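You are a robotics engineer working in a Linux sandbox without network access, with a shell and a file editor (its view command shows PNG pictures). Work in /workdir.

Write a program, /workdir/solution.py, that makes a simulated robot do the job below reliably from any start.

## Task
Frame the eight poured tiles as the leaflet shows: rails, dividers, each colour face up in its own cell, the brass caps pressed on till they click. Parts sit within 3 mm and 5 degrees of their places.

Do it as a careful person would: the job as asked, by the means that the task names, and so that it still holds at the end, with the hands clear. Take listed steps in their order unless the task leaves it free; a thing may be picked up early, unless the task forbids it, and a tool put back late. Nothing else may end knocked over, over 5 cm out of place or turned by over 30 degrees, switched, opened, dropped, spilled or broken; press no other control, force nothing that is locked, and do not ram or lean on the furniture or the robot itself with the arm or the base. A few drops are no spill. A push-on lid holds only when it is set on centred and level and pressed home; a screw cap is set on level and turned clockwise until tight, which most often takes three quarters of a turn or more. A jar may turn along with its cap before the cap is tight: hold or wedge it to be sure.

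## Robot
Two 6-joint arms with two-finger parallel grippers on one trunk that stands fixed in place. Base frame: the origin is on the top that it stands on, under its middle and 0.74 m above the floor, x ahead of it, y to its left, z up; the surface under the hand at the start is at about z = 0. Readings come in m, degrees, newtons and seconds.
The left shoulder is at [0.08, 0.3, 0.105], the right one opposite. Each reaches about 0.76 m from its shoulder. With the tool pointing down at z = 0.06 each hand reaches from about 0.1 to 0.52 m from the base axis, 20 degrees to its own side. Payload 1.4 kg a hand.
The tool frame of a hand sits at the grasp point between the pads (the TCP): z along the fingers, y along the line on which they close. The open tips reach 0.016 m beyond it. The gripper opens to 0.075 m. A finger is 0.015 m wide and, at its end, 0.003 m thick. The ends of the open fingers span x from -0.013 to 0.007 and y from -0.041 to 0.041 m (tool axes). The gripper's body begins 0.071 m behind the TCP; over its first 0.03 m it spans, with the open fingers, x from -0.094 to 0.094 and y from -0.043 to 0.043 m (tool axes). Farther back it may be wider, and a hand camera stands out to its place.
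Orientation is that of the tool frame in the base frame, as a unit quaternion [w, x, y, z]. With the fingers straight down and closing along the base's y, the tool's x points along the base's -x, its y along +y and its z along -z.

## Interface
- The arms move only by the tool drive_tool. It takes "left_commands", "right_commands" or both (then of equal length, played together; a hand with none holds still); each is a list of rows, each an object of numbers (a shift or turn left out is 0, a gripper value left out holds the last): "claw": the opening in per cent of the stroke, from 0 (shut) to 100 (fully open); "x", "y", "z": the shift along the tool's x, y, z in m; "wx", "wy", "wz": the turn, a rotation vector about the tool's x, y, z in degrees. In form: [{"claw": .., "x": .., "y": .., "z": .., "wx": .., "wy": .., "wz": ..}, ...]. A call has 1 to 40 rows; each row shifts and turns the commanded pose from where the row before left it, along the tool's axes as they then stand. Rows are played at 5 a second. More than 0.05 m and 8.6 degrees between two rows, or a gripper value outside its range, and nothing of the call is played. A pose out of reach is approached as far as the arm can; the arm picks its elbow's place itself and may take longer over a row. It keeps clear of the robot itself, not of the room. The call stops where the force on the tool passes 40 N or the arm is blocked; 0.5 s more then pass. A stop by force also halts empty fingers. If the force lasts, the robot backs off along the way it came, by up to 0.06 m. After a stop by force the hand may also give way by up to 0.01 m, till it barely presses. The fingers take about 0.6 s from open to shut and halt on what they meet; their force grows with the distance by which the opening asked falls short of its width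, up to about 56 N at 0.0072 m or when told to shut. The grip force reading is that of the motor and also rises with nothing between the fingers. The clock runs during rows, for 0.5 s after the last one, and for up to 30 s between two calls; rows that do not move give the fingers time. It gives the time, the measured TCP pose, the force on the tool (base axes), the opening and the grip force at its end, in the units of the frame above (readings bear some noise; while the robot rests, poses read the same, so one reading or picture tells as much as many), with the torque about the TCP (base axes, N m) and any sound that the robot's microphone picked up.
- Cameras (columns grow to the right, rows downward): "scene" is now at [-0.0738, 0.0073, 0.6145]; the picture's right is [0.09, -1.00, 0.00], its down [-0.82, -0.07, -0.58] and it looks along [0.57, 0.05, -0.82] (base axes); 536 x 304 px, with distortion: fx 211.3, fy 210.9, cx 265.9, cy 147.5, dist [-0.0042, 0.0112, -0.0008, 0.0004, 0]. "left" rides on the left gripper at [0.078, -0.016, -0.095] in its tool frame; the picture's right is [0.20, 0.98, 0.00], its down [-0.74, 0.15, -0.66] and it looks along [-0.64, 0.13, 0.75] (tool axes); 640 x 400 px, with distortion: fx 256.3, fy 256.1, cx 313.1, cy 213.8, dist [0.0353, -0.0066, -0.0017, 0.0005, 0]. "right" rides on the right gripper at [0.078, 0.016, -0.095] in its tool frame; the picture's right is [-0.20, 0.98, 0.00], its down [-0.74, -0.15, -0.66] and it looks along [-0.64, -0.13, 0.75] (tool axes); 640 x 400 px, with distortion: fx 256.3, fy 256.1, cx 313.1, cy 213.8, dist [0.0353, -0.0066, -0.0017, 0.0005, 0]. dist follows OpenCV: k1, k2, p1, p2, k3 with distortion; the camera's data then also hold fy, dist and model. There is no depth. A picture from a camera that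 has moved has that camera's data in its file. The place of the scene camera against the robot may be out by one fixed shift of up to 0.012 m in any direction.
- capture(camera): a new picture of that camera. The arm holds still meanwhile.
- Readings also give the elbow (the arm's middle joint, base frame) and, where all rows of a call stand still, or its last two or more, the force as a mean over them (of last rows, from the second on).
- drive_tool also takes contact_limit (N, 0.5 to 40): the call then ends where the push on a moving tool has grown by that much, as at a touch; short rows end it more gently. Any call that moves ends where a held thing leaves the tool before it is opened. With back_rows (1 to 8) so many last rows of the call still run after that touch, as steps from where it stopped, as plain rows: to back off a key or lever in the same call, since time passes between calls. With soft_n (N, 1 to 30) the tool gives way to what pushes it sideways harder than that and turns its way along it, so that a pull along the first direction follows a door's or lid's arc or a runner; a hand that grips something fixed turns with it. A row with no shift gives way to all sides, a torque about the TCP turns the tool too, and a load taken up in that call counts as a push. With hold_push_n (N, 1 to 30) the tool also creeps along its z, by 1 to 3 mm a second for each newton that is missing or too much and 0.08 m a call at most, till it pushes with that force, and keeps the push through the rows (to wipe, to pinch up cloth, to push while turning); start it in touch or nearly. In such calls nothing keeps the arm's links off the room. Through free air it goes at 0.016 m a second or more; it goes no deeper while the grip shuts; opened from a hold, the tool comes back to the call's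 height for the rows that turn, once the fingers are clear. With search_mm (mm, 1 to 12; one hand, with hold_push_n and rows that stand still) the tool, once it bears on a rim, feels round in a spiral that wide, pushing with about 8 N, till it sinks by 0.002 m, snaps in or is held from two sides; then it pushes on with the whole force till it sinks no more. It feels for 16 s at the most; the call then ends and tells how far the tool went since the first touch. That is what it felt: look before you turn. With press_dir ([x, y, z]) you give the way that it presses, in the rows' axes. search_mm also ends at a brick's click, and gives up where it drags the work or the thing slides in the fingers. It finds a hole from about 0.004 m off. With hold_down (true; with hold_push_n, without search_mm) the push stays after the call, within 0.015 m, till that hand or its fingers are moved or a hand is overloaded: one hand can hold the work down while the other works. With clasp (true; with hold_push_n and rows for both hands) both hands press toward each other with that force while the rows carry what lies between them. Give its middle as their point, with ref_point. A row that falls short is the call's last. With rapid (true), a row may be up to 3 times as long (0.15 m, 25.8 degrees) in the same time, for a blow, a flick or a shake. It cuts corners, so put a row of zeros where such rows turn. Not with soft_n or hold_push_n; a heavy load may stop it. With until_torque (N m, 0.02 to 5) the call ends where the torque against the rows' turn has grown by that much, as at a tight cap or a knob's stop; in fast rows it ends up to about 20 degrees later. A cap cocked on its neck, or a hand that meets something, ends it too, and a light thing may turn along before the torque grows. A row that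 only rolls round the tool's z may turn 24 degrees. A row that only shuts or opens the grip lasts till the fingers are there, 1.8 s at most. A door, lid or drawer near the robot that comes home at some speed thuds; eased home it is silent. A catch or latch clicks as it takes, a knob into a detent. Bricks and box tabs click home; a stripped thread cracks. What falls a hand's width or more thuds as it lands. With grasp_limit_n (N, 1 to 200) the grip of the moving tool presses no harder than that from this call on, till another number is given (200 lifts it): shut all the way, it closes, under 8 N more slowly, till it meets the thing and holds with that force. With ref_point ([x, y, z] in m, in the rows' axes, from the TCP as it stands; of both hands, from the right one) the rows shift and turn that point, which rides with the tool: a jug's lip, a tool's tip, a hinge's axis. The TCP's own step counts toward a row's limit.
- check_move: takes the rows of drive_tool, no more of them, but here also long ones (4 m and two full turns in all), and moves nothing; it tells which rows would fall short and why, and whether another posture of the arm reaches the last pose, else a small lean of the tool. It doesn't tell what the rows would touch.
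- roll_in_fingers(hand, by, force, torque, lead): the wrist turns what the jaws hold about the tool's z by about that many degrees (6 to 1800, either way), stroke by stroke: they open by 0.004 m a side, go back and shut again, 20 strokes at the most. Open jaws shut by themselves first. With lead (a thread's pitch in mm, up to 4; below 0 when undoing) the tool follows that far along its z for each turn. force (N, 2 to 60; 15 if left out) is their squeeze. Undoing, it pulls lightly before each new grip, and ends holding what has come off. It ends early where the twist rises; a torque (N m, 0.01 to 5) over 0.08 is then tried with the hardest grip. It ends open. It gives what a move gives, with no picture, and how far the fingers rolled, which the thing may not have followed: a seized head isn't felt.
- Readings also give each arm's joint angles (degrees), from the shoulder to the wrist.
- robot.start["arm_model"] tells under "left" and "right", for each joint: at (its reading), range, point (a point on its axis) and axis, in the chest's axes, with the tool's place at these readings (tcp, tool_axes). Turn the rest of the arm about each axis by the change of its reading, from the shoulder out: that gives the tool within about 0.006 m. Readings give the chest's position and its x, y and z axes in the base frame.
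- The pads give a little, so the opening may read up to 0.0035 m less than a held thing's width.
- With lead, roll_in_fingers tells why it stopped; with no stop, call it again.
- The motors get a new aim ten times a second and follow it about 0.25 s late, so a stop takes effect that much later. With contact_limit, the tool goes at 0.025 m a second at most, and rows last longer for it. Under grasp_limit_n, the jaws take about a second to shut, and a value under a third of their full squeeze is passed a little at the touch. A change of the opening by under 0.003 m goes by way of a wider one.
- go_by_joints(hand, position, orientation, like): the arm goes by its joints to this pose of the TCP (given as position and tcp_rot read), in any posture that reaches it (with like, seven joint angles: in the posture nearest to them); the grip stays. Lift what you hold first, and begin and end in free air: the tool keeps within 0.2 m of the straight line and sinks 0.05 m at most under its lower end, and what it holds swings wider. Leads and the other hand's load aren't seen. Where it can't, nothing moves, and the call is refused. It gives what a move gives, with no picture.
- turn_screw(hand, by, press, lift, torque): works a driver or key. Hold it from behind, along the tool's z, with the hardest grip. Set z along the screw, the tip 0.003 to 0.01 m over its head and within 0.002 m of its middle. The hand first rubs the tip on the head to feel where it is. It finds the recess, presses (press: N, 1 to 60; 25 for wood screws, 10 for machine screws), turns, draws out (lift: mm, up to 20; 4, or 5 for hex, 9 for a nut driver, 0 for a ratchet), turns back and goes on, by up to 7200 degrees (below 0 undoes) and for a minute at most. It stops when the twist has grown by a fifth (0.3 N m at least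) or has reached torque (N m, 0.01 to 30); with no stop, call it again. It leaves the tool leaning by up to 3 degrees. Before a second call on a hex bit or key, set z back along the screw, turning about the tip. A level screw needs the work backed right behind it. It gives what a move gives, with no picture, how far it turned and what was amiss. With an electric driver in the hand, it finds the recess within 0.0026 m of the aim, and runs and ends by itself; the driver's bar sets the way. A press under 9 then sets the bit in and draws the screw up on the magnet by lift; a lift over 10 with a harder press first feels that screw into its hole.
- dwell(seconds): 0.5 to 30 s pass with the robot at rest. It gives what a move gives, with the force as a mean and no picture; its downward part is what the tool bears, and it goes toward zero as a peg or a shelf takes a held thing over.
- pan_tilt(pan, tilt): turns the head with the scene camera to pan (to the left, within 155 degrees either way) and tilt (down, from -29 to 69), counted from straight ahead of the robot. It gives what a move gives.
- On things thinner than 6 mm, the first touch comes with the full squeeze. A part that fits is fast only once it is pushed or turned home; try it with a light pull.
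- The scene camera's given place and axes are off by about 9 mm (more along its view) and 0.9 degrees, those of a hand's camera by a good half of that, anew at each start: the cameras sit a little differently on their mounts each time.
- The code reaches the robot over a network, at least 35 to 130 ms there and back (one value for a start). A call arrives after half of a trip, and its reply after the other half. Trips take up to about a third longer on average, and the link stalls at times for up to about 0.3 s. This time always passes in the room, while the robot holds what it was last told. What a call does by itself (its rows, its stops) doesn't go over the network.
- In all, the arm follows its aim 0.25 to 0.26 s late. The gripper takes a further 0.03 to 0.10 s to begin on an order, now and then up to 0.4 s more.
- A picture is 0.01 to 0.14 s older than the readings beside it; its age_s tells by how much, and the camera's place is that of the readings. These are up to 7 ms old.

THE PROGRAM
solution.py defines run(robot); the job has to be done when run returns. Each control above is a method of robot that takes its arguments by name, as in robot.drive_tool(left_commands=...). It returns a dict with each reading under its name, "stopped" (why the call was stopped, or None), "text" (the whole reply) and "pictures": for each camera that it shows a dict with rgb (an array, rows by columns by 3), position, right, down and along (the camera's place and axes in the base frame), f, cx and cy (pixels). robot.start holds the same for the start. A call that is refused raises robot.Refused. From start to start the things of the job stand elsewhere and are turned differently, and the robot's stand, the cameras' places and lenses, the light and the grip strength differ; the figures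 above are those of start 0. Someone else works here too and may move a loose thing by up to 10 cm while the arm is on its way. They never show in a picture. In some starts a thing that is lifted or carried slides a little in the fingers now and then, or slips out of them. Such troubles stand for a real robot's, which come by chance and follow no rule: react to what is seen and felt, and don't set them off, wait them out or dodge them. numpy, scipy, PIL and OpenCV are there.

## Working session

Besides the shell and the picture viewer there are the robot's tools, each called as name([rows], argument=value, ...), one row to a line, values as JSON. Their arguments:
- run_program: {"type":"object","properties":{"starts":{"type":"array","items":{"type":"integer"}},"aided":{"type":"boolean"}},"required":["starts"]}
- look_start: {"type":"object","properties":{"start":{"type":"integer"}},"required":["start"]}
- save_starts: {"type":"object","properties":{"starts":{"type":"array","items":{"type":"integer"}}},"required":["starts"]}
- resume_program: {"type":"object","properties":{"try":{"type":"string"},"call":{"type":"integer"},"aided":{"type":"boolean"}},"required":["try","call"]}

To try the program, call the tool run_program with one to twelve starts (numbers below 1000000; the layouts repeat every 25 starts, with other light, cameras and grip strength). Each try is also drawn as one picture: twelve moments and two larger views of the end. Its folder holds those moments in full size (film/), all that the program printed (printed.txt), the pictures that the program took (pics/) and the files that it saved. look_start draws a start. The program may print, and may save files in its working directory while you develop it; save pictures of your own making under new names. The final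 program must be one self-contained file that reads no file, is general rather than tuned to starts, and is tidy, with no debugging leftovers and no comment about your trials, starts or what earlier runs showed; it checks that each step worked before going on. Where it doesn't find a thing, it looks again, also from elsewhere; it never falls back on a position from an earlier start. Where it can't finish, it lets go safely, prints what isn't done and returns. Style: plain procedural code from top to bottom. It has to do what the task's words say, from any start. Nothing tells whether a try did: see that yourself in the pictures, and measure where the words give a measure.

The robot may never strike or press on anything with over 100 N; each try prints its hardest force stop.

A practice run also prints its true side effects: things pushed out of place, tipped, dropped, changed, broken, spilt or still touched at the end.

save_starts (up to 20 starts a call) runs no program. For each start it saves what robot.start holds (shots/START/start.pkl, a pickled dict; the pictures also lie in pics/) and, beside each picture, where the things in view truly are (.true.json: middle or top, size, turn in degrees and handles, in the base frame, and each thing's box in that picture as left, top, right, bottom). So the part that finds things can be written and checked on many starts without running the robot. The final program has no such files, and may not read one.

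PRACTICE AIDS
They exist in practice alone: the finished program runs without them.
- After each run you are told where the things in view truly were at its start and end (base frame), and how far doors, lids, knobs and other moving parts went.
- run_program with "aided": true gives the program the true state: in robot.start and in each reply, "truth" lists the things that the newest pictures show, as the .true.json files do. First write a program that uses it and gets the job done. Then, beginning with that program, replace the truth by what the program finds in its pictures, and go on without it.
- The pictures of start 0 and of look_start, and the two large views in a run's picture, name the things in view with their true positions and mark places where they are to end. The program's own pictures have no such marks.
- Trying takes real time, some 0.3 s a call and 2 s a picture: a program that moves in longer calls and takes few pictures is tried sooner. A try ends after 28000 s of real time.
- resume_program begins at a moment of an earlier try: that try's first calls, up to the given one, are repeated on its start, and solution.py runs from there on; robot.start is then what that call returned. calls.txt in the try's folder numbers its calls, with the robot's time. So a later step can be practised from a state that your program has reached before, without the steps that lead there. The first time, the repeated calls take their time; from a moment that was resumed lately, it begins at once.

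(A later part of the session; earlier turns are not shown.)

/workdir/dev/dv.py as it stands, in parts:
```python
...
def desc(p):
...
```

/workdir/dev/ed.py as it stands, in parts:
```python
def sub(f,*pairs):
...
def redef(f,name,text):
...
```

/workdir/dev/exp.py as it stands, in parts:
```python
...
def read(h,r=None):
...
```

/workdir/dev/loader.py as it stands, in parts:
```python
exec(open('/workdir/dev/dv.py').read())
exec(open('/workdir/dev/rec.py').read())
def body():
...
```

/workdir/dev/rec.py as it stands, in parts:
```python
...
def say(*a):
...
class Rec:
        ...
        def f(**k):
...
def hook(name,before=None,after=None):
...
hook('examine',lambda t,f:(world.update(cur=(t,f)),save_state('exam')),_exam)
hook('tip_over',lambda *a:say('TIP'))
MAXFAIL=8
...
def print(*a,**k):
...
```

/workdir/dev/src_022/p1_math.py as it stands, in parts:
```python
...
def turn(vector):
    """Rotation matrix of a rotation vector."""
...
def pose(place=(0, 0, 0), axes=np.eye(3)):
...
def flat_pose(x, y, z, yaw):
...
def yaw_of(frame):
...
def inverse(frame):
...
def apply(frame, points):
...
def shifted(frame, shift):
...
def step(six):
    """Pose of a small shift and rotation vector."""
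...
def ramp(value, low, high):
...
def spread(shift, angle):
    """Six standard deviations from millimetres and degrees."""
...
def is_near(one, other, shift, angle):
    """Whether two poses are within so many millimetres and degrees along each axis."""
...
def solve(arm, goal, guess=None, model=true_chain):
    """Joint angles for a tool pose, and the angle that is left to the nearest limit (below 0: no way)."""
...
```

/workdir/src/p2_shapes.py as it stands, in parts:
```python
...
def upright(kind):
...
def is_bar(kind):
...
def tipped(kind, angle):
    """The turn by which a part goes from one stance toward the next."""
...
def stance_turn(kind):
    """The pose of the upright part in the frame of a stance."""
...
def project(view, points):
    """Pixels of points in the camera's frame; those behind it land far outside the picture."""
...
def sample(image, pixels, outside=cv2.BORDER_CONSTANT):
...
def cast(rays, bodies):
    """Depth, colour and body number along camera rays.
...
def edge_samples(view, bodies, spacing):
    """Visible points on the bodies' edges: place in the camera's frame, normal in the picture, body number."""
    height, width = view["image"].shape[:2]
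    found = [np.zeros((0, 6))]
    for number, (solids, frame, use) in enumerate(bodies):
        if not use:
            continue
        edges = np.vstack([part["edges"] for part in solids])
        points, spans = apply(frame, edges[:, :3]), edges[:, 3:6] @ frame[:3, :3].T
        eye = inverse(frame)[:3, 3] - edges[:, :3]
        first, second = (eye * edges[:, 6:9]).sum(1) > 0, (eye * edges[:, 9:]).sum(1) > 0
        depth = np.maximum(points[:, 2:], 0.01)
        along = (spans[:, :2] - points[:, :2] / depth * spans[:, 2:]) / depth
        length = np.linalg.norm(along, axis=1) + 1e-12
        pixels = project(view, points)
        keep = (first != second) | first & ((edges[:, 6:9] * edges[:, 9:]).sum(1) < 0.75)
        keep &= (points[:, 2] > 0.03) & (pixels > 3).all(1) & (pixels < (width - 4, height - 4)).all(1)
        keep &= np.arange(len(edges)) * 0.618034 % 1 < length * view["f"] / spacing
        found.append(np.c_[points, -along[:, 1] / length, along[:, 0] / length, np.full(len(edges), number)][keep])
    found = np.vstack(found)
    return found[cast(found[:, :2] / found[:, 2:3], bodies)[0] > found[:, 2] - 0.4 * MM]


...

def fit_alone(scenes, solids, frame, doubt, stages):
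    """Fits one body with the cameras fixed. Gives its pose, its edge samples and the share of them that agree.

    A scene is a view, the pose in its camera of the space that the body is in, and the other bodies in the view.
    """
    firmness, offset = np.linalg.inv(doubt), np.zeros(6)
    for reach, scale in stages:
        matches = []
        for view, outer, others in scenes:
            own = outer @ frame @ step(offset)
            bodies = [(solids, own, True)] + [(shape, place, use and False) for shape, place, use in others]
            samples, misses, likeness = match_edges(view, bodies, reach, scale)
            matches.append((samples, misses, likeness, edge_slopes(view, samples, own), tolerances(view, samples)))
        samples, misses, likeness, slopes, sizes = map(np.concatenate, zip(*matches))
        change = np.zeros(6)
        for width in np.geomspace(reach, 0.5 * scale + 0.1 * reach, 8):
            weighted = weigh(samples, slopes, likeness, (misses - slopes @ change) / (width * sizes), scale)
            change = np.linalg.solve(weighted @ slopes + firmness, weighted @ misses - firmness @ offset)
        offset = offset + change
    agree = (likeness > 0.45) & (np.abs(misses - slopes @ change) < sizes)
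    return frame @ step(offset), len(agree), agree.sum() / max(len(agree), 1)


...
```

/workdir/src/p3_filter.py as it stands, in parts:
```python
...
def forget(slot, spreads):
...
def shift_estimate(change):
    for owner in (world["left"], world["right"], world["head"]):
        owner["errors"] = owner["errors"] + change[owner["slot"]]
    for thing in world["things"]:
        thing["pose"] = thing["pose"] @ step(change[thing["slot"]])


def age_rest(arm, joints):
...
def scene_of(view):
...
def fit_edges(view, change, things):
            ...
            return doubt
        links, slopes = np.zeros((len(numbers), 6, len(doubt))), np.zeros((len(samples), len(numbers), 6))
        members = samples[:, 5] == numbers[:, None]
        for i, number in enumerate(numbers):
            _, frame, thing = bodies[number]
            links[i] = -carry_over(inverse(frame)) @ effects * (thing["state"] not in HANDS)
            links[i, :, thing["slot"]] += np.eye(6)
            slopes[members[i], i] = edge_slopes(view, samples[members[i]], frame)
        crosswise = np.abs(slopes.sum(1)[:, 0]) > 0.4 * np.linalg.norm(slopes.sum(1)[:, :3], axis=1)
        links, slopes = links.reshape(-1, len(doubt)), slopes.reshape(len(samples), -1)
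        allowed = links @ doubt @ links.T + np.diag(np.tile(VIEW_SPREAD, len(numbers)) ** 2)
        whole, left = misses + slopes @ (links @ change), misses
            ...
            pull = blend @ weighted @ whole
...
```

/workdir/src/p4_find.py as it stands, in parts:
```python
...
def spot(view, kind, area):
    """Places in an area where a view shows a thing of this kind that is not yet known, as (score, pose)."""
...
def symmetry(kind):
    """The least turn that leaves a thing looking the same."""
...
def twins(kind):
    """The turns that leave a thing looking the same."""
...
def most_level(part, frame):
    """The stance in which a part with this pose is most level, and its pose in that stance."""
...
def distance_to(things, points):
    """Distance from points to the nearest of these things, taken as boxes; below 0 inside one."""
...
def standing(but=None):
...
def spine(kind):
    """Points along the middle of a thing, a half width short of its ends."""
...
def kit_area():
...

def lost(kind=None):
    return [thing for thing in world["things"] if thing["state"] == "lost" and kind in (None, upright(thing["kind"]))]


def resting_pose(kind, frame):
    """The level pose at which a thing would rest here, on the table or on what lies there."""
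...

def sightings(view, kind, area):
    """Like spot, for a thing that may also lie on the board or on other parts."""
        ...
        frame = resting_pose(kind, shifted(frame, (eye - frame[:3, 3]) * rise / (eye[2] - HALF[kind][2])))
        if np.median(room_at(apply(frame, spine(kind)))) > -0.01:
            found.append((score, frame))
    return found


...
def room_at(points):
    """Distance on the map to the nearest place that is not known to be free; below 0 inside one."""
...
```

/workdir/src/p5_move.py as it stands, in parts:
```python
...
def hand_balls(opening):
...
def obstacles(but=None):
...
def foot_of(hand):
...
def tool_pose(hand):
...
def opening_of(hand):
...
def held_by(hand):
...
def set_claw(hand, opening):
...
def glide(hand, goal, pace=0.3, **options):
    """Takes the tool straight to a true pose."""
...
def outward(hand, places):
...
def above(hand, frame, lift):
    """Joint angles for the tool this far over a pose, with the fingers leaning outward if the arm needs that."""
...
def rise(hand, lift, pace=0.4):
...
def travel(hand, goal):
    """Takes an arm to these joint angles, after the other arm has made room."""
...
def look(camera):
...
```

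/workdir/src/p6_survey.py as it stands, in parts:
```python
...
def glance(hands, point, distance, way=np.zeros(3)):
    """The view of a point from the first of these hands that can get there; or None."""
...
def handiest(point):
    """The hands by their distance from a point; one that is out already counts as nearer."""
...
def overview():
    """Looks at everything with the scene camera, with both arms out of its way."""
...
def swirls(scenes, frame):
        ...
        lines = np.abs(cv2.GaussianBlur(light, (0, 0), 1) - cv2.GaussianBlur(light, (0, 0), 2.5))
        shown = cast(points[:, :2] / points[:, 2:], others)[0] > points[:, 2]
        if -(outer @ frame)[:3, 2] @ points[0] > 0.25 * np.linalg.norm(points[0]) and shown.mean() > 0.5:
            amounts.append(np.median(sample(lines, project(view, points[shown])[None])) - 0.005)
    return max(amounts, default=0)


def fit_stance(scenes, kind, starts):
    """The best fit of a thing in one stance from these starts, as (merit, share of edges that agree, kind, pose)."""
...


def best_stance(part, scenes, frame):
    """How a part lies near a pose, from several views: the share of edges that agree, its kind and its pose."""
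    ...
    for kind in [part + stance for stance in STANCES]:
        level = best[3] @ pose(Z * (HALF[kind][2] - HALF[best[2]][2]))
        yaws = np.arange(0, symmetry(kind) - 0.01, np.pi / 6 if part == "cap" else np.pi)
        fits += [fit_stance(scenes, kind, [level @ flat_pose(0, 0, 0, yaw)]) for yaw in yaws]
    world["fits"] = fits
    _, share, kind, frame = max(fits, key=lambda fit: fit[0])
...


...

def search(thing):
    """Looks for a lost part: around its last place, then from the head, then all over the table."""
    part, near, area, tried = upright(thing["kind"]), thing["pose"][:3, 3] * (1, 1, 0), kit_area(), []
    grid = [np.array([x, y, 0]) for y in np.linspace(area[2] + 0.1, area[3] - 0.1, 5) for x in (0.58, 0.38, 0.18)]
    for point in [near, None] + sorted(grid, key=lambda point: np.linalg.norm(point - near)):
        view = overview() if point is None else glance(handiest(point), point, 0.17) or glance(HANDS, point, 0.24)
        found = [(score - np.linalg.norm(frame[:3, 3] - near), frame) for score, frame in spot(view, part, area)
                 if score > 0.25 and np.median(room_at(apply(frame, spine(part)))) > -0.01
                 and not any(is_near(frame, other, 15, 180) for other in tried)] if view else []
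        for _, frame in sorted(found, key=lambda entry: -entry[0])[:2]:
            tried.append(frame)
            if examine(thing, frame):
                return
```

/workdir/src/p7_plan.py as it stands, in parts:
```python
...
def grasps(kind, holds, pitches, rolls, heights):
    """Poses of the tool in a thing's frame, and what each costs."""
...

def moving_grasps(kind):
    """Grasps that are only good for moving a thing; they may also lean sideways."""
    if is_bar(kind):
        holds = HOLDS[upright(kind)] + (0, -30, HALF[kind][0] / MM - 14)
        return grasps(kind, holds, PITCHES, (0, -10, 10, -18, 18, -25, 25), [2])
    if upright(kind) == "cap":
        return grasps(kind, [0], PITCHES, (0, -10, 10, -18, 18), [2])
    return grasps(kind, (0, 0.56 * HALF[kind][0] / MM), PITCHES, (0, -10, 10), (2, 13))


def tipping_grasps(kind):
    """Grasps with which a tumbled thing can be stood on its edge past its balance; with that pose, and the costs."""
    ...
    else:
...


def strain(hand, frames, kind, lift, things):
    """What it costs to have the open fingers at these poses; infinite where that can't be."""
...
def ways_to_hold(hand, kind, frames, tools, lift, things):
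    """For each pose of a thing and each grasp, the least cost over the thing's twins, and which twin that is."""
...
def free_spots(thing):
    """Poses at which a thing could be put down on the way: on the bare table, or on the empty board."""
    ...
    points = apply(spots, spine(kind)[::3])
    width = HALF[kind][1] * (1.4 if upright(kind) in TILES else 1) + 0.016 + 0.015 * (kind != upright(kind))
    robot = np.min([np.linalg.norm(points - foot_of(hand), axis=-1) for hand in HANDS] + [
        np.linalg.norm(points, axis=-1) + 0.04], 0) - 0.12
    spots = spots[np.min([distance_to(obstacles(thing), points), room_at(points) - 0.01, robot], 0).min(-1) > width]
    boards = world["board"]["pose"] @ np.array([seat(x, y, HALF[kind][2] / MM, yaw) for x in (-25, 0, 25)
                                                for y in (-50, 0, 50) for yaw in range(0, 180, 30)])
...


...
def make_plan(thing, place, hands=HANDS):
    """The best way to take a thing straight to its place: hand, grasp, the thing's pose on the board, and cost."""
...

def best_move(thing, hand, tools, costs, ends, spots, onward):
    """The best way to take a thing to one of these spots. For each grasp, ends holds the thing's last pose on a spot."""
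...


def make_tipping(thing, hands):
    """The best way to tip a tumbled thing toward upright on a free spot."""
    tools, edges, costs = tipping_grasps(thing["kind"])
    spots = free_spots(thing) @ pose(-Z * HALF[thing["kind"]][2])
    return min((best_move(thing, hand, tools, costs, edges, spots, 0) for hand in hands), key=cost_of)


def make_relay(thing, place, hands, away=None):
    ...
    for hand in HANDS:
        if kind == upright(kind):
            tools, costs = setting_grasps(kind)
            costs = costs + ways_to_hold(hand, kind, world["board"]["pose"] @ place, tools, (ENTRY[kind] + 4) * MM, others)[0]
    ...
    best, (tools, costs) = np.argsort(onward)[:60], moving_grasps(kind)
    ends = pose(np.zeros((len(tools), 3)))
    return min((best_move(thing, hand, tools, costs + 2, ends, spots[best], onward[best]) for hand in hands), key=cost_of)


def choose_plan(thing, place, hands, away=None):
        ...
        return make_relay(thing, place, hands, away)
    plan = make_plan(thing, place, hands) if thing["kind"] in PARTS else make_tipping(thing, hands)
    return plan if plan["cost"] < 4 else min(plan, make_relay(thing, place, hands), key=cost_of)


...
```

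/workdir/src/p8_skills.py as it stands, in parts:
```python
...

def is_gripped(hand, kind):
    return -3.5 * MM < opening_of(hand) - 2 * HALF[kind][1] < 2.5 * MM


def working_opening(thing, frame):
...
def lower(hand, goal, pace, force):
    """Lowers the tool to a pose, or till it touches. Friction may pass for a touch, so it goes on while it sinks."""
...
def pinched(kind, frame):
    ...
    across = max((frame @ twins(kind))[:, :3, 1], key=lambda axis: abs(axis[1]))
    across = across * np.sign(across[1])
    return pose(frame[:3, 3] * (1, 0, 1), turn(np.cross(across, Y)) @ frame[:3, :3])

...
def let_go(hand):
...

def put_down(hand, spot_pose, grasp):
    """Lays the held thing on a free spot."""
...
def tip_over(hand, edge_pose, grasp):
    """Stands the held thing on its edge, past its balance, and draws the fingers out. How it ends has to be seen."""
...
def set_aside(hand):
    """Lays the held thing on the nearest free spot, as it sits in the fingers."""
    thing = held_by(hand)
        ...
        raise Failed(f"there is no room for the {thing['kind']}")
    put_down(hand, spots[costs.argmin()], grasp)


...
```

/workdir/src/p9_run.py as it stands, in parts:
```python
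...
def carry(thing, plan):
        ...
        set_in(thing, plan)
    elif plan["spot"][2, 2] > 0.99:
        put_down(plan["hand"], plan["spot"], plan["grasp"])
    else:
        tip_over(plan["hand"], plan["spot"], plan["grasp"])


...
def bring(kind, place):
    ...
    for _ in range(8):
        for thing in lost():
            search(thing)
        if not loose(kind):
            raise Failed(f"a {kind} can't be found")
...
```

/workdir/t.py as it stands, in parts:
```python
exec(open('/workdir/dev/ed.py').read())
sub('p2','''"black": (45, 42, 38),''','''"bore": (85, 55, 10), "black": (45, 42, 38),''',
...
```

View /workdir/pics/m.png

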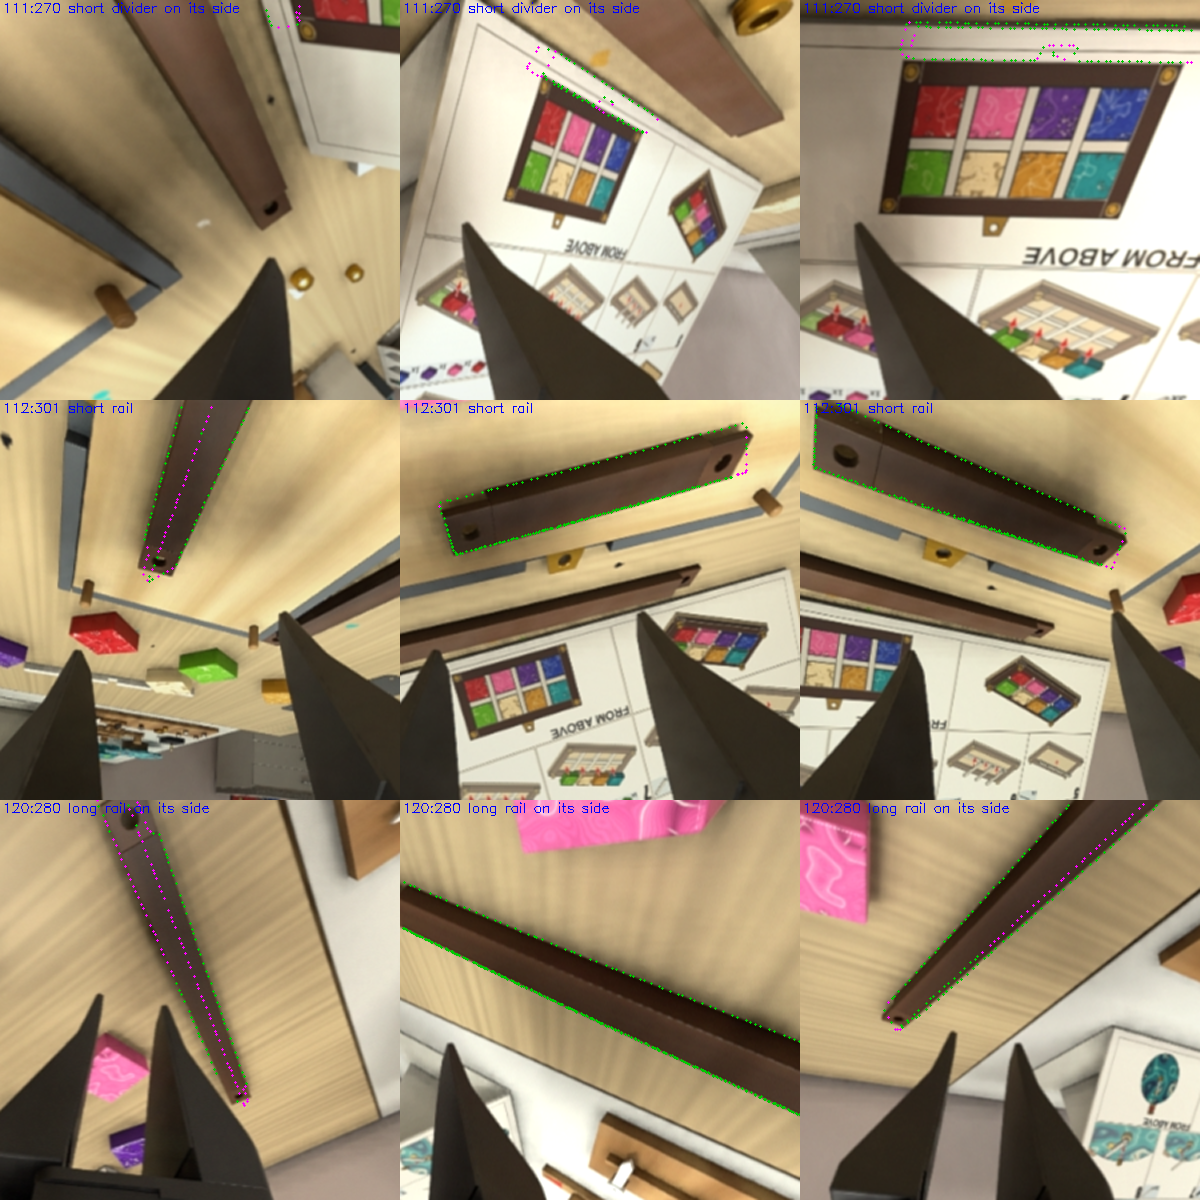

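```bash
cd /workdir; export OPENBLAS_NUM_THREADS=1; cat > /tmp/e.py <<'E'
exec(open('/workdir/dev/ed.py').read())
sub('p2','''def fit_alone(scenes, solids, frame, doubt, stages):
    """Fits one body with the cameras fixed. Gives its pose, its edge samples and the share of them that agree.

    A scene is a view, the pose in its camera of the space that the body is in, and the other bodies in the view.
''','''def is_crosswise(slopes):
    """Which edge samples tell where a body lies along its length."""
    return np.abs(slopes[:, 0]) > 0.4 * np.linalg.norm(slopes[:, :3], axis=1)


def fit_alone(scenes, solids, frame, doubt, stages, stress=1):
    """Fits one body with the cameras fixed. Gives its pose, its edge samples and the share of them that agree.

    A scene is a view, the pose in its camera of the space that the body is in, and the other bodies in the view.
    Crosswise edges count stress times.
''','''    return frame @ step(offset), len(agree), agree.sum() / max(len(agree), 1)
''','''    counts = np.where(is_crosswise(slopes), stress, 1)
    return frame @ step(offset), counts.sum(), counts @ agree / max(counts.sum(), 1)
''')
sub('p3','''np.abs(slopes.sum(1)[:, 0]) > 0.4 * np.linalg.norm(slopes.sum(1)[:, :3], axis=1)''','is_crosswise(slopes.sum(1))')
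redef('p6','fit_stance','''def rate(kind, frame, count, share):
    """A fit as (merit, share of edges that agree, kind, pose). Sinking into things or lying aslant tells against it."""
    kind, frame = most_level(upright(kind), frame @ stance_turn(kind))
    points = apply(frame, np.vstack([part["edges"][:, :3] for part in SHAPES[kind]]))
    sunk = -min(points[:, 2].min(), distance_to(standing()[1:2], points).min())
    share -= 0.2 * ramp(sunk, 2 * MM, 6 * MM) + 0.08 * ramp(np.arccos(min(frame[2, 2], 1)), 8 * DEG, 30 * DEG)
    return (count + 20) * (share - 0.5), share, kind, frame


def fit_stance(scenes, kind, starts):
    """The best fit of a thing from these starts in one stance."""
    sway = 0.005 / HALF[kind].max() / DEG
    doubt, stress = np.diag(spread(5, (10 if is_bar(kind) else sway, sway, sway)) ** 2), 4 if is_bar(kind) else 1
    for stages, kept in ((((14, 2), (7, 1)), 3), (((6, 1), (3, 1), (3, 1)), 1)):
        fits = [fit_alone(scenes, SHAPES[kind], start, doubt, stages, stress) for start in starts]
        fits.sort(key=lambda fit: -rate(kind, *fit)[0])
        starts = [fit[0] for fit in fits[:kept]]
    return rate(kind, *fits[0])
''')
sub('p6','''        level = best[3] @ pose(Z * (HALF[kind][2] - HALF[best[2]][2]))
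        yaws = np.arange(0, symmetry(kind) - 0.01, np.pi / 6 if part == "cap" else np.pi)
        fits += [fit_stance(scenes, kind, [level @ flat_pose(0, 0, 0, yaw)]) for yaw in yaws]
''','''        bases = best[3] @ pose(Z * (HALF[kind][2] - HALF[best[2]][2])), resting_pose(kind, best[3])
        yaws = np.arange(0, symmetry(kind) - 0.01, np.pi / 6 if part == "cap" else np.pi)
        fits += [fit_stance(scenes, kind, [base @ flat_pose(0, 0, 0, yaw)]) for yaw in yaws for base in bases]
''')
E
python3 /tmp/e.py && time (python3 exam_test.py '023*' 2 0 rail divider cap > a.txt & python3 exam_test.py '023*' 2 1 rail divider cap > b.txt; wait; sort -k2,3 a.txt b.txt)
```

```text
112:138 cap 0 1.00 [36 32 14] z8 t2 | - 
120:229 cap 0 0.92 [30 21 11] z8 t4 | - 
111:208 cap 1 0.90 [16 32 14] z20 t4 | - 
114:219 cap 1 0.80 [ 18  29 -21] z8 t8 | - 
113:103 cap 2 0.75 [13 16 31] z20 t42 | - 
113:129 cap 2 0.83 [24 20 41] z19 t1 | - 
114:92 cap 2 0.70 [ 6  9 23] z7 t2 | - 
112:244 long divider 2 0.26 [-133 -128  -95] z16 t3 | - 
112:251 long divider 1 0.19 [-64 -50 -90] z5 t2 | - 
112:259 long divider 0 0.96 [495 188 319] z18 t0 | z18 t0 
117:77 long divider 0 0.97 [376  88 179] z18 t0 | z18 t0 
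120:113 long divider 2 0.34 [-101 -112  -82] z4 t2 | - 
120:120 long divider 1 0.12 [-276 -250 -268] z18 t9 | - 
120:128 long divider 0 0.93 [456 113 309] z18 t0 | z18 t0 
111:241 long rail 0 0.99 [ 273 -156  198] z7 t0 | z6 t0 
114:125 long rail 0 0.98 [284 -14 168] z19 t0 | z19 t0 
117:203 long rail 0 0.99 [228  51 139] z6 t0 | z6 t0 
120:252 long rail 2 0.95 [158  10 275] z19 t1 | z19 t180 
120:280 long rail 2 0.86 [208   0 254] z6 t1 | z6 t180 
120:306 long rail 2 0.95 [202 -35 213] z7 t1 | z6 t180 
120:333 long rail 0 0.97 [295 -92 151] z6 t0 | - 
111:264 short divider 0 0.36 [ -57  -73 -164] z8 t3 | z5 t0 
111:270 short divider 1 0.57 [ 13  24 -37] z5 t37 | z5 t0 
111:278 short divider 2 0.92 [229  81 247] z18 t0 | z18 t0 
113:50 short divider 1 0.91 [104 164 101] z19 t1 | z19 t90 
113:56 short divider 0 0.53 [ 15   0 -56] z13 t15 | - 
114:165 short divider 0 0.94 [199  26 151] z18 t1 | z18 t0 
111:65 short rail 0 0.96 [255  31 145] z19 t0 | z19 t0 
112:301 short rail 0 0.95 [261  16 205] z19 t0 | z19 t0 
117:118 short rail 0 0.99 [283  53 157] z19 t0 | z19 t0 
120:165 short rail 0 0.95 [258  -2 112] z6 t0 | z6 t0 
real	6m28.849s
user	10m18.431s
sys	0m2.217s
```

```bash
cd /workdir; export OPENBLAS_NUM_THREADS=1; python3 exam_show2.py 130 111:278 114:165 120:306
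```

```text
(no output)
```

View /workdir/pics/m.png

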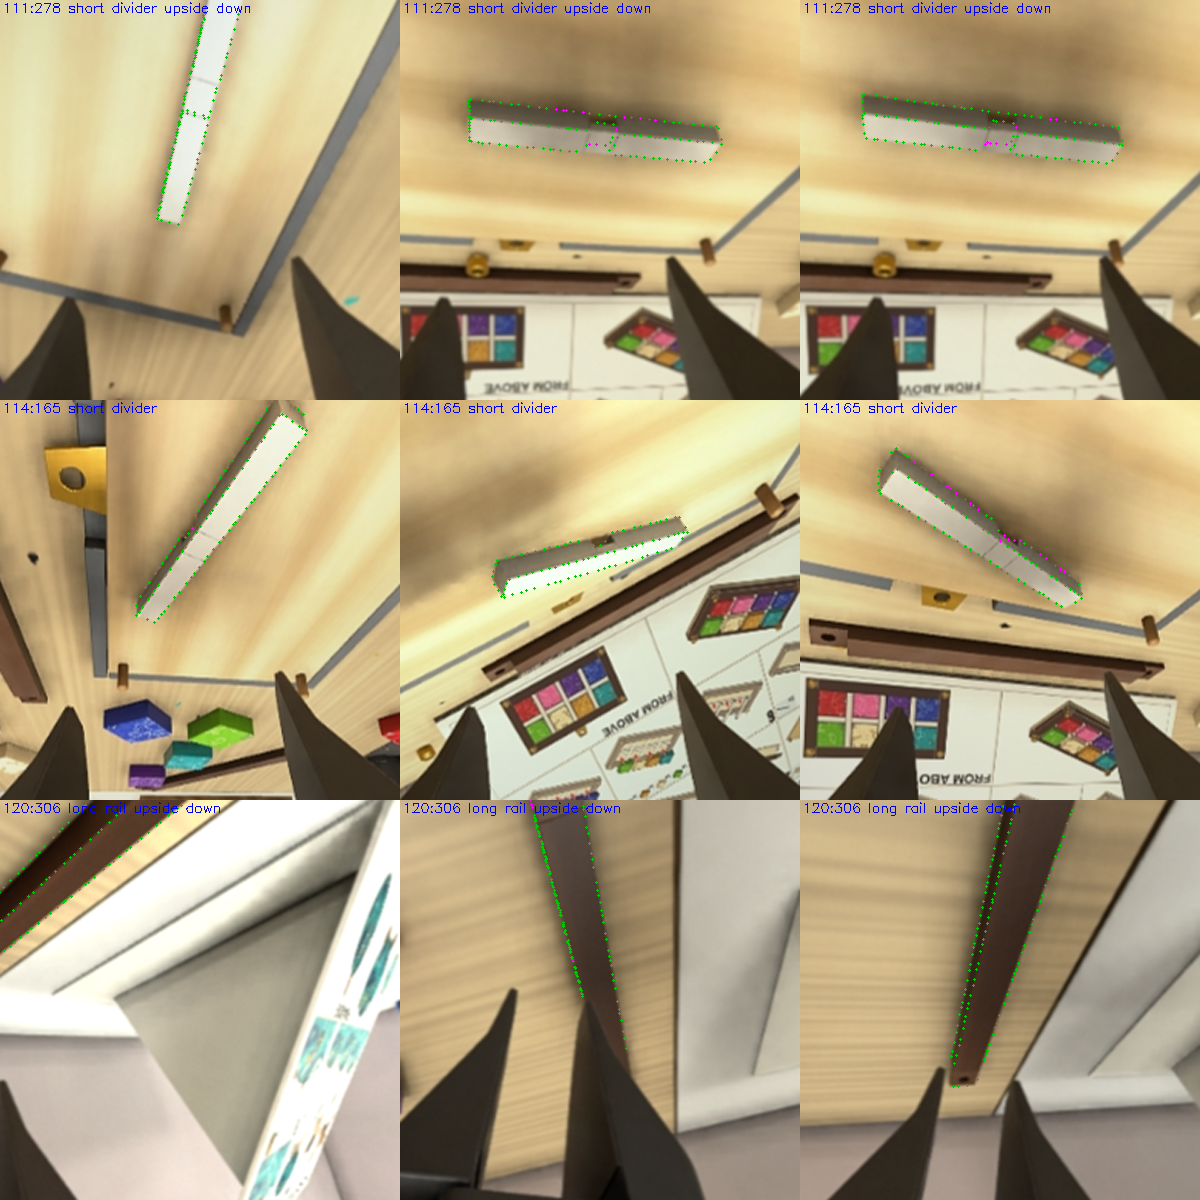

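```bash
cd /workdir; export OPENBLAS_NUM_THREADS=1; cat > /tmp/e.py <<'E'
exec(open('/workdir/dev/ed.py').read())
sub('p6','return (count + 20) * (share - 0.5), share, kind, frame','return (count + 20) ** (0.25 if is_bar(kind) else 1) * (share - 0.5), share, kind, frame')
sub('p6','''        shown = cast(points[:, :2] / points[:, 2:], others)[0] > points[:, 2]
''','''        pixels = project(view, points)
        shown = cast(points[:, :2] / points[:, 2:], others)[0] > points[:, 2]
        shown &= ((pixels > 0) & (pixels < light.shape[::-1])).all(1)
''','sample(lines, project(view, points[shown])[None])','sample(lines, pixels[None, shown])')
redef('p6','examine','''def views_around(part, frame):
    """Scenes that show a part near this pose from three sides."""
    middle, end = frame[:3, 3], frame[:3, 0] * max(HALF[part][0] - 0.04, 0)
    hands, scenes = handiest(middle), []
    way = outward(hands[0], middle)
    side = frame[:3, 1] if is_bar(part) else np.cross(Z, way)
    for point, way in ((middle + end, side), (middle - end, -side), (middle, way * (not is_bar(part)))):
        view = glance(hands, point, 0.07 if part == "cap" else 0.11, way) or glance(hands, point, 0.2, way)
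        scenes += [scene_of(view)] if view else []
    return scenes


def examine(thing, frame):
    """Looks closely at what may be a lost part. Notes how it lies, if the edges of some stance fit."""
    part, share = upright(thing["kind"]), 0
    for _ in range(2):
        scenes, aim = views_around(part, frame), frame[:3, 3]
        if not scenes:
            break
        share, kind, frame = best_stance(part, scenes, frame)
        if share < 0.45 or np.linalg.norm(frame[:3, 3] - aim) < 0.025:
            break
    if share < 0.65 or not is_on_table(kind, frame):
        return False
    thing.update(kind=kind, state="loose", pose=frame)
    forget(thing["slot"], spread(1, (1.5, 0.001 / HALF[part][0] / DEG, 0.001 / HALF[part][0] / DEG)))
    return True
''')
redef('p6','search','''def search(thing):
    """Looks for a lost part: around its last place, then from the head, then all over the table."""
    part, area, tried = upright(thing["kind"]), kit_area(), []
    last = resting_pose(part, thing["pose"])
    grid = [np.array([x, y, 0]) for y in np.linspace(area[2] + 0.1, area[3] - 0.1, 5) for x in (0.58, 0.38, 0.18)]
    for point in [last[:3, 3], None] + sorted(grid, key=lambda point: np.linalg.norm(point - last[:3, 3])):
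        view = overview() if point is None else glance(handiest(point), point, 0.17) or glance(HANDS, point, 0.24)
        found = [(score - np.linalg.norm(frame[:3, 3] - last[:3, 3]), frame) for kind in (part, part + STANCES[1])
                 for score, frame in (sightings(view, kind, area) if view else []) if score > 0.25]
        found, most = [frame for _, frame in sorted(found, key=lambda entry: -entry[0])], len(tried) + 2
        for frame in found[:1] + [last] * (point is None) + found[1:]:
            if len(tried) < most and not any(is_near(frame, other, 15, 180) for other in tried):
                tried.append(frame)
                if examine(thing, frame):
                    return
    thing["state"] = "missing"
''')
sub('p4','''        if np.median(room_at(apply(frame, spine(kind)))) > -0.01:
''','''        if is_on_table(kind, frame):
''','''def sightings(''','''def is_on_table(kind, frame):
    """Whether a pose is not deep in what the map has as blocked, as that of a picture on the leaflet is."""
    return np.median(room_at(apply(frame, spine(kind)))) > -0.008 - 1.5 * HALF[kind][1]


def sightings(''')
redef('p7','grasps','''def grasps(kind, holds, pitches, rolls, heights, yaws=(0,)):
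    """Poses of the tool in a thing's frame, and what each costs."""
    rank, pitch, roll, height, yaw = (grid.ravel() for grid in np.meshgrid(range(len(holds)), pitches, rolls, heights, yaws))
    axes = turn(X * roll[:, None] * DEG) @ turn(Y * pitch[:, None] * DEG) @ np.diag([1.0, -1, -1])
    side = HALF[kind][1] + FINGER_GAP + 3 * MM
    tips = apply(pose(axes=axes), np.array([(x * MM, y, 16 * MM) for x in (7, -5) for y in (side, -side)]))
    places = np.c_[np.array(holds)[rank] * MM - tips[..., 0].mean(1), -tips[..., 1].mean(1),
                   height * MM - HALF[kind][2] - tips[..., 2].min(1)]
    tools = pose(axes=turn(Z * yaw[:, None] * DEG)) @ pose(places, axes)
    low = (apply(tools, BODY_BALLS[:, :3])[..., 2] - BODY_BALLS[:, 3]).min(1) + HALF[kind][2]
    costs = 0.25 * rank + ((pitch - 12) / 25) ** 2 + (roll / 10) ** 2 + ramp(low, 0.015, 0)
    return tools[low > 0], costs[low > 0]
''')
redef('p7','moving_grasps','''def moving_grasps(kind):
    """Grasps that are only good for moving a thing; they may also lean sideways."""
    yaws = range(0, 360, 90 if upright(kind) == "cap" else 180) if kind.endswith(STANCES[1]) else [0]
    if is_bar(kind):
        holds = HOLDS[upright(kind)] + (0, -30, HALF[kind][0] / MM - 14)
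        return grasps(kind, holds, PITCHES, (0, -10, 10, -18, 18, -25, 25), [2], yaws)
    if upright(kind) == "cap":
        return grasps(kind, [0], PITCHES, (0, -10, 10, -18, 18), [2], yaws)
    return grasps(kind, (0, 0.56 * HALF[kind][0] / MM), PITCHES, (0, -10, 10), (2, 13), yaws)
''')
redef('p7','tipping_grasps','''def flipping_grasps(kind):
    """A bar is turned over by standing it on its far end, past the vertical, and laying it down as it pivots in the pads."""
    half, angles, pads = HALF[kind], np.linspace(110, 180, 7) * DEG, pose(Z * 0.011)
    tools, costs = grasps(kind, [half[0] / MM - 32], (25, 32, 38, 44), [0], [2])
    axes = turn(-Y * angles[:, None])
    frames = pose(np.outer(half[0] * (1 + np.cos(angles)), X) + np.outer(np.abs(axes[:, 2]) @ half, Z), axes)
    pivots = np.outer(150 * DEG + np.arcsin(tools[:, 2, 0]), np.linspace(0, 1, len(angles)))
    return tools, frames @ tools[:, None] @ pads @ pose(axes=turn(-Y * pivots[..., None])) @ inverse(pads), 0 * costs


def tipping_grasps(kind):
    """Grasps that bring a tumbled thing nearer to upright, with the tool's path over a spot and the cost of each."""
    half, along = HALF[kind], 1 if is_bar(kind) else 0
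    if is_bar(kind) and kind.endswith(STANCES[2]):
        return flipping_grasps(kind)
    if is_bar(kind):
        tools, costs = grasps(kind, HOLDS[upright(kind)], range(0, 41, 8), [0], [half[2] / MM - 1], (0, 180))
    else:
        tools, costs = grasps(kind, [0], range(-48, 49, 6), [0], [half[2] / MM - 4], (0, 180))
    balance = np.arctan2(half[along], half[2]) / DEG
    angles = np.linspace(balance + 4, 90, 10)
    axes = tipped(kind, -angles[:, None])
    edges = pose(Z * (np.abs(axes[:, 2]) @ half + 3 * MM)[:, None], axes)
    balls = hand_balls(2 * (half[1] + FINGER_GAP))
    clear = (apply(edges[:, None] @ tools, balls[:, :3])[..., 2] - balls[:, 3]).min(-1) > 0.5 * MM
    steepest = np.where(clear, np.arange(len(angles))[:, None], -1).max(0)
    costs = 0.3 * costs + 3 * ramp(angles[steepest] - balance, 20, 4) + (90 - angles[steepest]) / 45
    return tools[steepest >= 0], (edges[steepest] @ tools)[steepest >= 0, None], costs[steepest >= 0]
''')
redef('p7','best_move','''def best_move(thing, hand, tools, paths, costs, spots, onward):
    """The best way to take a thing to one of these spots. Each grasp has the tool's path in the frame of a spot."""
    kind, others = thing["kind"], obstacles(thing)
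    picks, first = ways_to_hold(hand, kind, thing["pose"], tools, 0.008, others)
    few = np.argsort(costs + picks)[:6]
    turns = twins(kind if kind in PARTS else "long rail")
    ways = (spots[:, None] @ turns)[:, :, None, None] @ paths[few]
    totals = (costs + picks)[few] + strain(hand, ways[..., ::3, :, :], kind, 0.012, others).mean(-1) + (
        onward + 2 * np.linalg.norm(spots[:, :3, 3] - thing["pose"][:3, 3], axis=1))[:, None, None]
    best = np.unravel_index(totals.argmin(), totals.shape)
    return {"hand": hand, "cost": totals.min(), "grasp": twins(kind)[first[few[best[2]]]] @ tools[few[best[2]]],
            "path": ways[best], "spot": spots[best[0]] @ turns[best[1]]}
''')
redef('p7','make_tipping','''def make_tipping(thing, hands):
    """The best way to tip a tumbled thing toward upright on a free spot."""
    tools, paths, costs = tipping_grasps(thing["kind"])
    paths = shifted(paths, -Z * HALF[thing["kind"]][2])
    return min((best_move(thing, hand, tools, paths, costs, free_spots(thing), 0) for hand in hands), key=cost_of)
''')
sub('p7','''    ends = pose(np.zeros((len(tools), 3)))
    return min((best_move(thing, hand, tools, costs + 2, ends, spots[best], onward[best]) for hand in hands), key=cost_of)
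''','''    plans = [best_move(thing, hand, tools, tools[:, None], costs + 2, spots[best], onward[best]) for hand in hands]
    return min(plans, key=cost_of)
''','''        if kind == upright(kind):
''','''        if kind in PARTS:
''','''    plan = make_plan(thing, place, hands) if thing["kind"] in PARTS else make_tipping(thing, hands)
    return plan if plan["cost"] < 4 else''','''    plan, fair = (make_plan(thing, place, hands), 4) if thing["kind"] in PARTS else (make_tipping(thing, hands), 12)
    return plan if plan["cost"] < fair else''','''0.015 * (kind != upright(kind))''','''0.015 * (kind not in PARTS)''',
'''    spots = spots[np.min([distance_to(obstacles(thing), points), room_at(points) - 0.01, robot], 0).min(-1) > width]
''','''    spots = spots[np.min([distance_to(obstacles(thing), points), room_at(points) - 0.01, robot], 0).min(-1) > width]
''')
redef('p8','is_gripped','''def is_gripped(hand, kind):
    narrowest = HALF["cap"][2] if kind == "cap" + STANCES[1] else HALF[kind][1]
    return 2 * narrowest - 3.5 * MM < opening_of(hand) < 2 * HALF[kind][1] + 2.5 * MM
''')
sub('p8','''    across = across * np.sign(across[1])
''','''    across = across * np.sign(across[1]) * (upright(kind) != "cap" or kind == "cap")
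''')
redef('p8','put_down','''def put_down(hand, spot_pose, path):
    """Takes the tool along a path that ends with the held thing on a free spot. A tumbled thing is then sought anew."""
    thing = held_by(hand)
    if len(path) > 1:
        rise(hand, HALF[thing["kind"]][0] * 2 - 0.05)
    travel(hand, above(hand, path[0], 0.025))
    look(hand)
    for frame in path[:-1]:
        glide(hand, frame, contact_limit=25)
    lower(hand, shifted(path[-1], -3 * MM * Z), 0.1, 8)
    if thing["kind"] in PARTS:
        let_go(hand)
        lay(thing, flat_pose(*thing["pose"][:2, 3], spot_pose[2, 3], yaw_of(thing["pose"])), 3, 3)
    else:
        thing.update(pose=spot_pose, state="lost")
        set_claw(hand, 2 * HALF[thing["kind"]][1] + 3 * MM)
        glide(hand, tool_pose(hand) @ pose(-0.02 * Z), 0.1)
        rise(hand, 0.04)
''')
redef('p8','tip_over','')
sub('p8','''    """Lays the held thing on the nearest free spot, as it sits in the fingers."""''','''    """Lays the held thing on the nearest free spot, as it sits in the fingers. It is looked at anew afterwards."""''',
'''    put_down(hand, spots[costs.argmin()], grasp)
''','''    put_down(hand, spots[costs.argmin()], spots[None, costs.argmin()] @ grasp)
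    thing["state"] = "lost"
''')
sub('p9','''    elif plan["spot"][2, 2] > 0.99:
        put_down(plan["hand"], plan["spot"], plan["grasp"])
    else:
        tip_over(plan["hand"], plan["spot"], plan["grasp"])
''','''    else:
        put_down(plan["hand"], plan["spot"], plan["path"])
''','''        for thing in lost():
            search(thing)
''','''        for thing in world["things"]:
            if thing["state"] == "lost" or thing["state"] == "missing" and upright(thing["kind"]) == kind:
                search(thing)
''')
sub('p4','''def lost(kind=None):
    return [thing for thing in world["things"] if thing["state"] == "lost" and kind in (None, upright(thing["kind"]))]
''','''def lost(kind):
    return [thing for thing in world["things"] if thing["state"] == "lost" and thing["kind"] == kind]
''')
sub('/workdir/dev/rec.py',"hook('tip_over',lambda *a:say('TIP'))","hook('put_down',lambda h,s,p:say('PUT',held_by(h)['kind'],len(p),np.round(s[:3,3]*1000)))")
E
python3 /tmp/e.py; grep -n "lost(" src/*.py; grep -n '"lost"' src/*.py | cut -c1-150
cat > flip_test.py <<'E'
exec(open('dev/dv.py').read())
PL={k:p for S in STEPS for k,p in S}
for d in sys.argv[1:]:
    S=sorted(glob.glob(f'runs/{d}/state_*bring*'))[0];world.update(pickle.load(open(S,'rb'))[1])
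    for i in (2,4,10,11,6,14):
        t=world['things'][i];k=t['kind'];P=t['pose']
        for st in STANCES[1:]:
            t['kind']=k+st;t['pose']=flat_pose(*P[:2,3],HALF[k+st][2],yaw_of(P));t0=time.time();p=choose_plan(t,PL[k],HANDS)
            s=''
            if np.isfinite(p['cost']):
                j,room=solve(world[p['hand']],p['path']);s=f"n{len(p['path'])} room {room.min()/DEG:.0f} lean {[int(np.degrees(np.arccos(-f[2,2]))) for f in p['path'][::3]]} z {np.round(p['path'][::3,2,3]*1000)} thing tilt {np.degrees(np.arccos((p['path'][0]@inverse(p['grasp']))[2,2])):.0f}"
            print(d[-3:],t['kind'],desc(p),s,f'{time.time()-t0:.0f}s',flush=True)
        t['kind']=k;t['pose']=P
E
python3 flip_test.py 022_start103 022_start107
```

```text
src/p4_find.py:158:def lost(kind):
src/p4_find.py:192:        if lost(kind) and free and np.median(room_at(points)) > -0.025 - 2 * HALF[kind][1]:
src/p4_find.py:196:                lay(lost(kind)[0], fitted, 6, 0.003 / HALF[kind][0] / DEG)
src/p3_filter.py:18:    world["things"] = [dict(UNSEEN, kind=kind, state="lost", pose=np.eye(4)) for kind in KINDS]
src/p4_find.py:159:    return [thing for thing in world["things"] if thing["state"] == "lost" and thing["kind"] == kind]
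src/p4_find.py:202:    nest["state"] = board["state"] = "lost"
src/p5_move.py:245:    view["matched"] = world["nest"]["state"] != "lost" and study(view)
src/p6_survey.py:55:                thing["state"] = "lost"
src/p7_plan.py:200:        other["state"] = "lost"
src/p8_skills.py:56:                thing["state"] = "lost"
src/p8_skills.py:59:        if thing["state"] == "lost":
src/p8_skills.py:79:        thing["state"] = "lost"
src/p8_skills.py:89:        thing["state"] = "lost"
src/p8_skills.py:136:        thing.update(pose=spot_pose, state="lost")
src/p8_skills.py:152:    thing["state"] = "lost"
src/p9_run.py:25:        thing["state"] = "lost"
src/p9_run.py:42:            if thing["state"] == "lost" or thing["state"] == "missing" and upright(thing["kind"]) == kind:
src/p9_run.py:62:            thing.update(pose=pose_of(thing), state="lost")
103 long rail on its side lR c1.9 p8 n1 room 22 lean [58] z [22.] thing tilt 58 1s
103 long rail upside down lR c2.1 p10 n1 room 35 lean [10] z [19.] thing tilt 0 4s
103 short rail on its side lR c1.3 p24 n1 room 31 lean [66] z [33.] thing tilt 64 2s
103 short rail upside down rR c2.1 p10 n1 room 35 lean [10] z [19.] thing tilt 0 8s
103 long divider on its side rR c1.3 p32 n1 room 10 lean [68] z [17.] thing tilt 64 2s
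103 long divider upside down rR c2.4 p10 n1 room 31 lean [10] z [19.] thing tilt 0 4s
103 short divider on its side rR c2.3 p16 n1 room 27 lean [60] z [19.] thing tilt 59 3s
103 short divider upside down rR c2.0 p10 n1 room 16 lean [10] z [19.] thing tilt 0 11s
103 cap on its side rR c3.6 p20 n1 room 31 lean [19] z [19.] thing tilt 0 6s
103 cap upside down rR c1.3 p42 n1 room 17 lean [40] z [36.] thing tilt 82 4s
103 teal on its side lR c0.9 p-0 n1 room 22 lean [54] z [34.] thing tilt 54 3s
103 teal upside down lR c0.8 p36 n1 room 21 lean [50] z [38.] thing tilt 86 4s
107 long rail on its side lR c1.7 p16 n1 room 21 lean [65] z [20.] thing tilt 64 1s
107 long rail upside down lR c3.0 p10 n1 room 29 lean [10] z [19.] thing tilt 0 4s
107 short rail on its side rR c1.2 p8 n1 room 32 lean [58] z [35.] thing tilt 58 2s
107 short rail upside down rR c2.1 p10 n1 room 34 lean [10] z [19.] thing tilt 0 7s
107 long divider on its side rR c3.4 p-0 n1 room 31 lean [0] z [18.] thing tilt 0 4s
107 long divider upside down rR c4.7 p5 n1 room 10 lean [5] z [32.] thing tilt 0 5s
107 short divider on its side rR c1.2 p24 n1 room 18 lean [66] z [17.] thing tilt 64 3s
107 short divider upside down rR c3.0 p25 n1 room 34 lean [25] z [19.] thing tilt 0 9s
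107 cap on its side rR c6.6 p6 n1 room 10 lean [49] z [22.] thing tilt 43 3s
107 cap upside down rR c1.2 p42 n1 room 17 lean [40] z [36.] thing tilt 82 3s
107 teal on its side lR c3.1 p24 n1 room 29 lean [56] z [38.] thing tilt 33 3s
107 teal upside down lR c0.7 p42 n1 room 17 lean [47] z [38.] thing tilt 90 4s
```

```bash
cd /workdir; export OPENBLAS_NUM_THREADS=1; cat > t5.py <<'E'
exec(open('dev/dv.py').read())
S=sorted(glob.glob(f'runs/022_start103/state_*bring*'))[0];world.update(pickle.load(open(S,'rb'))[1])
for k in ('long rail','short divider'):
    kind=k+STANCES[2];tools,paths,costs=tipping_grasps(kind);B=hand_balls(2*(HALF[kind][1]+FINGER_GAP))
    print(kind,len(tools));p=paths[-1]
    print(np.round(p[:,:3,3]*1000).T,np.round(np.degrees(np.arcsin(-p[:,2,0]))),np.round((apply(p,B[:,:3])[...,2]-B[:,3]).min(-1)*1000))
    for h in HANDS[:1]:
      for r in (.3,.4,.5):
        out=[]
        for yaw in range(0,360,30):
            F=flat_pose(*(foot_of(h)+X*r),yaw*DEG)@p;j,room=solve(world[h],F);out.append(int(room.min()/DEG))
        print(r,out)
E
python3 t5.py
```

```text
long rail upside down 4
[[  41.   -5.  -46.  -79. -103. -117. -120.]
 [   0.    0.    0.    0.    0.    0.    0.]
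 [ 248.  227.  196.  157.  112.   63.   11.]] [-66. -60. -54. -48. -42. -36. -30.] [187. 175. 154. 125.  89.  47.  -5.]
0.3 [-61, -38, 4, -25, -81, -88, -79, -88, -82, -25, 5, -35]
0.4 [-60, -42, 0, -44, -57, -57, -57, -57, -57, -39, 2, -39]
0.5 [-60, -44, -7, -57, -57, -57, -57, -57, -57, -57, -5, -41]
short divider upside down 4
[[ 13.  -2. -14. -24. -31. -34. -34.]
 [  0.   0.   0.   0.   0.   0.   0.]
 [ 85.  78.  69.  56.  42.  26.   9.]] [-66. -60. -54. -48. -42. -36. -30.] [24. 27. 26. 24. 19. 10. -7.]
0.3 [-60, -32, 24, 1, -22, -38, -70, -38, -22, 2, 21, -29]
0.4 [-60, -39, 9, -7, -57, -57, -57, -57, -57, -6, 11, -36]
0.5 [-60, -42, 0, -57, -57, -57, -57, -57, -57, -57, 1, -39]
```

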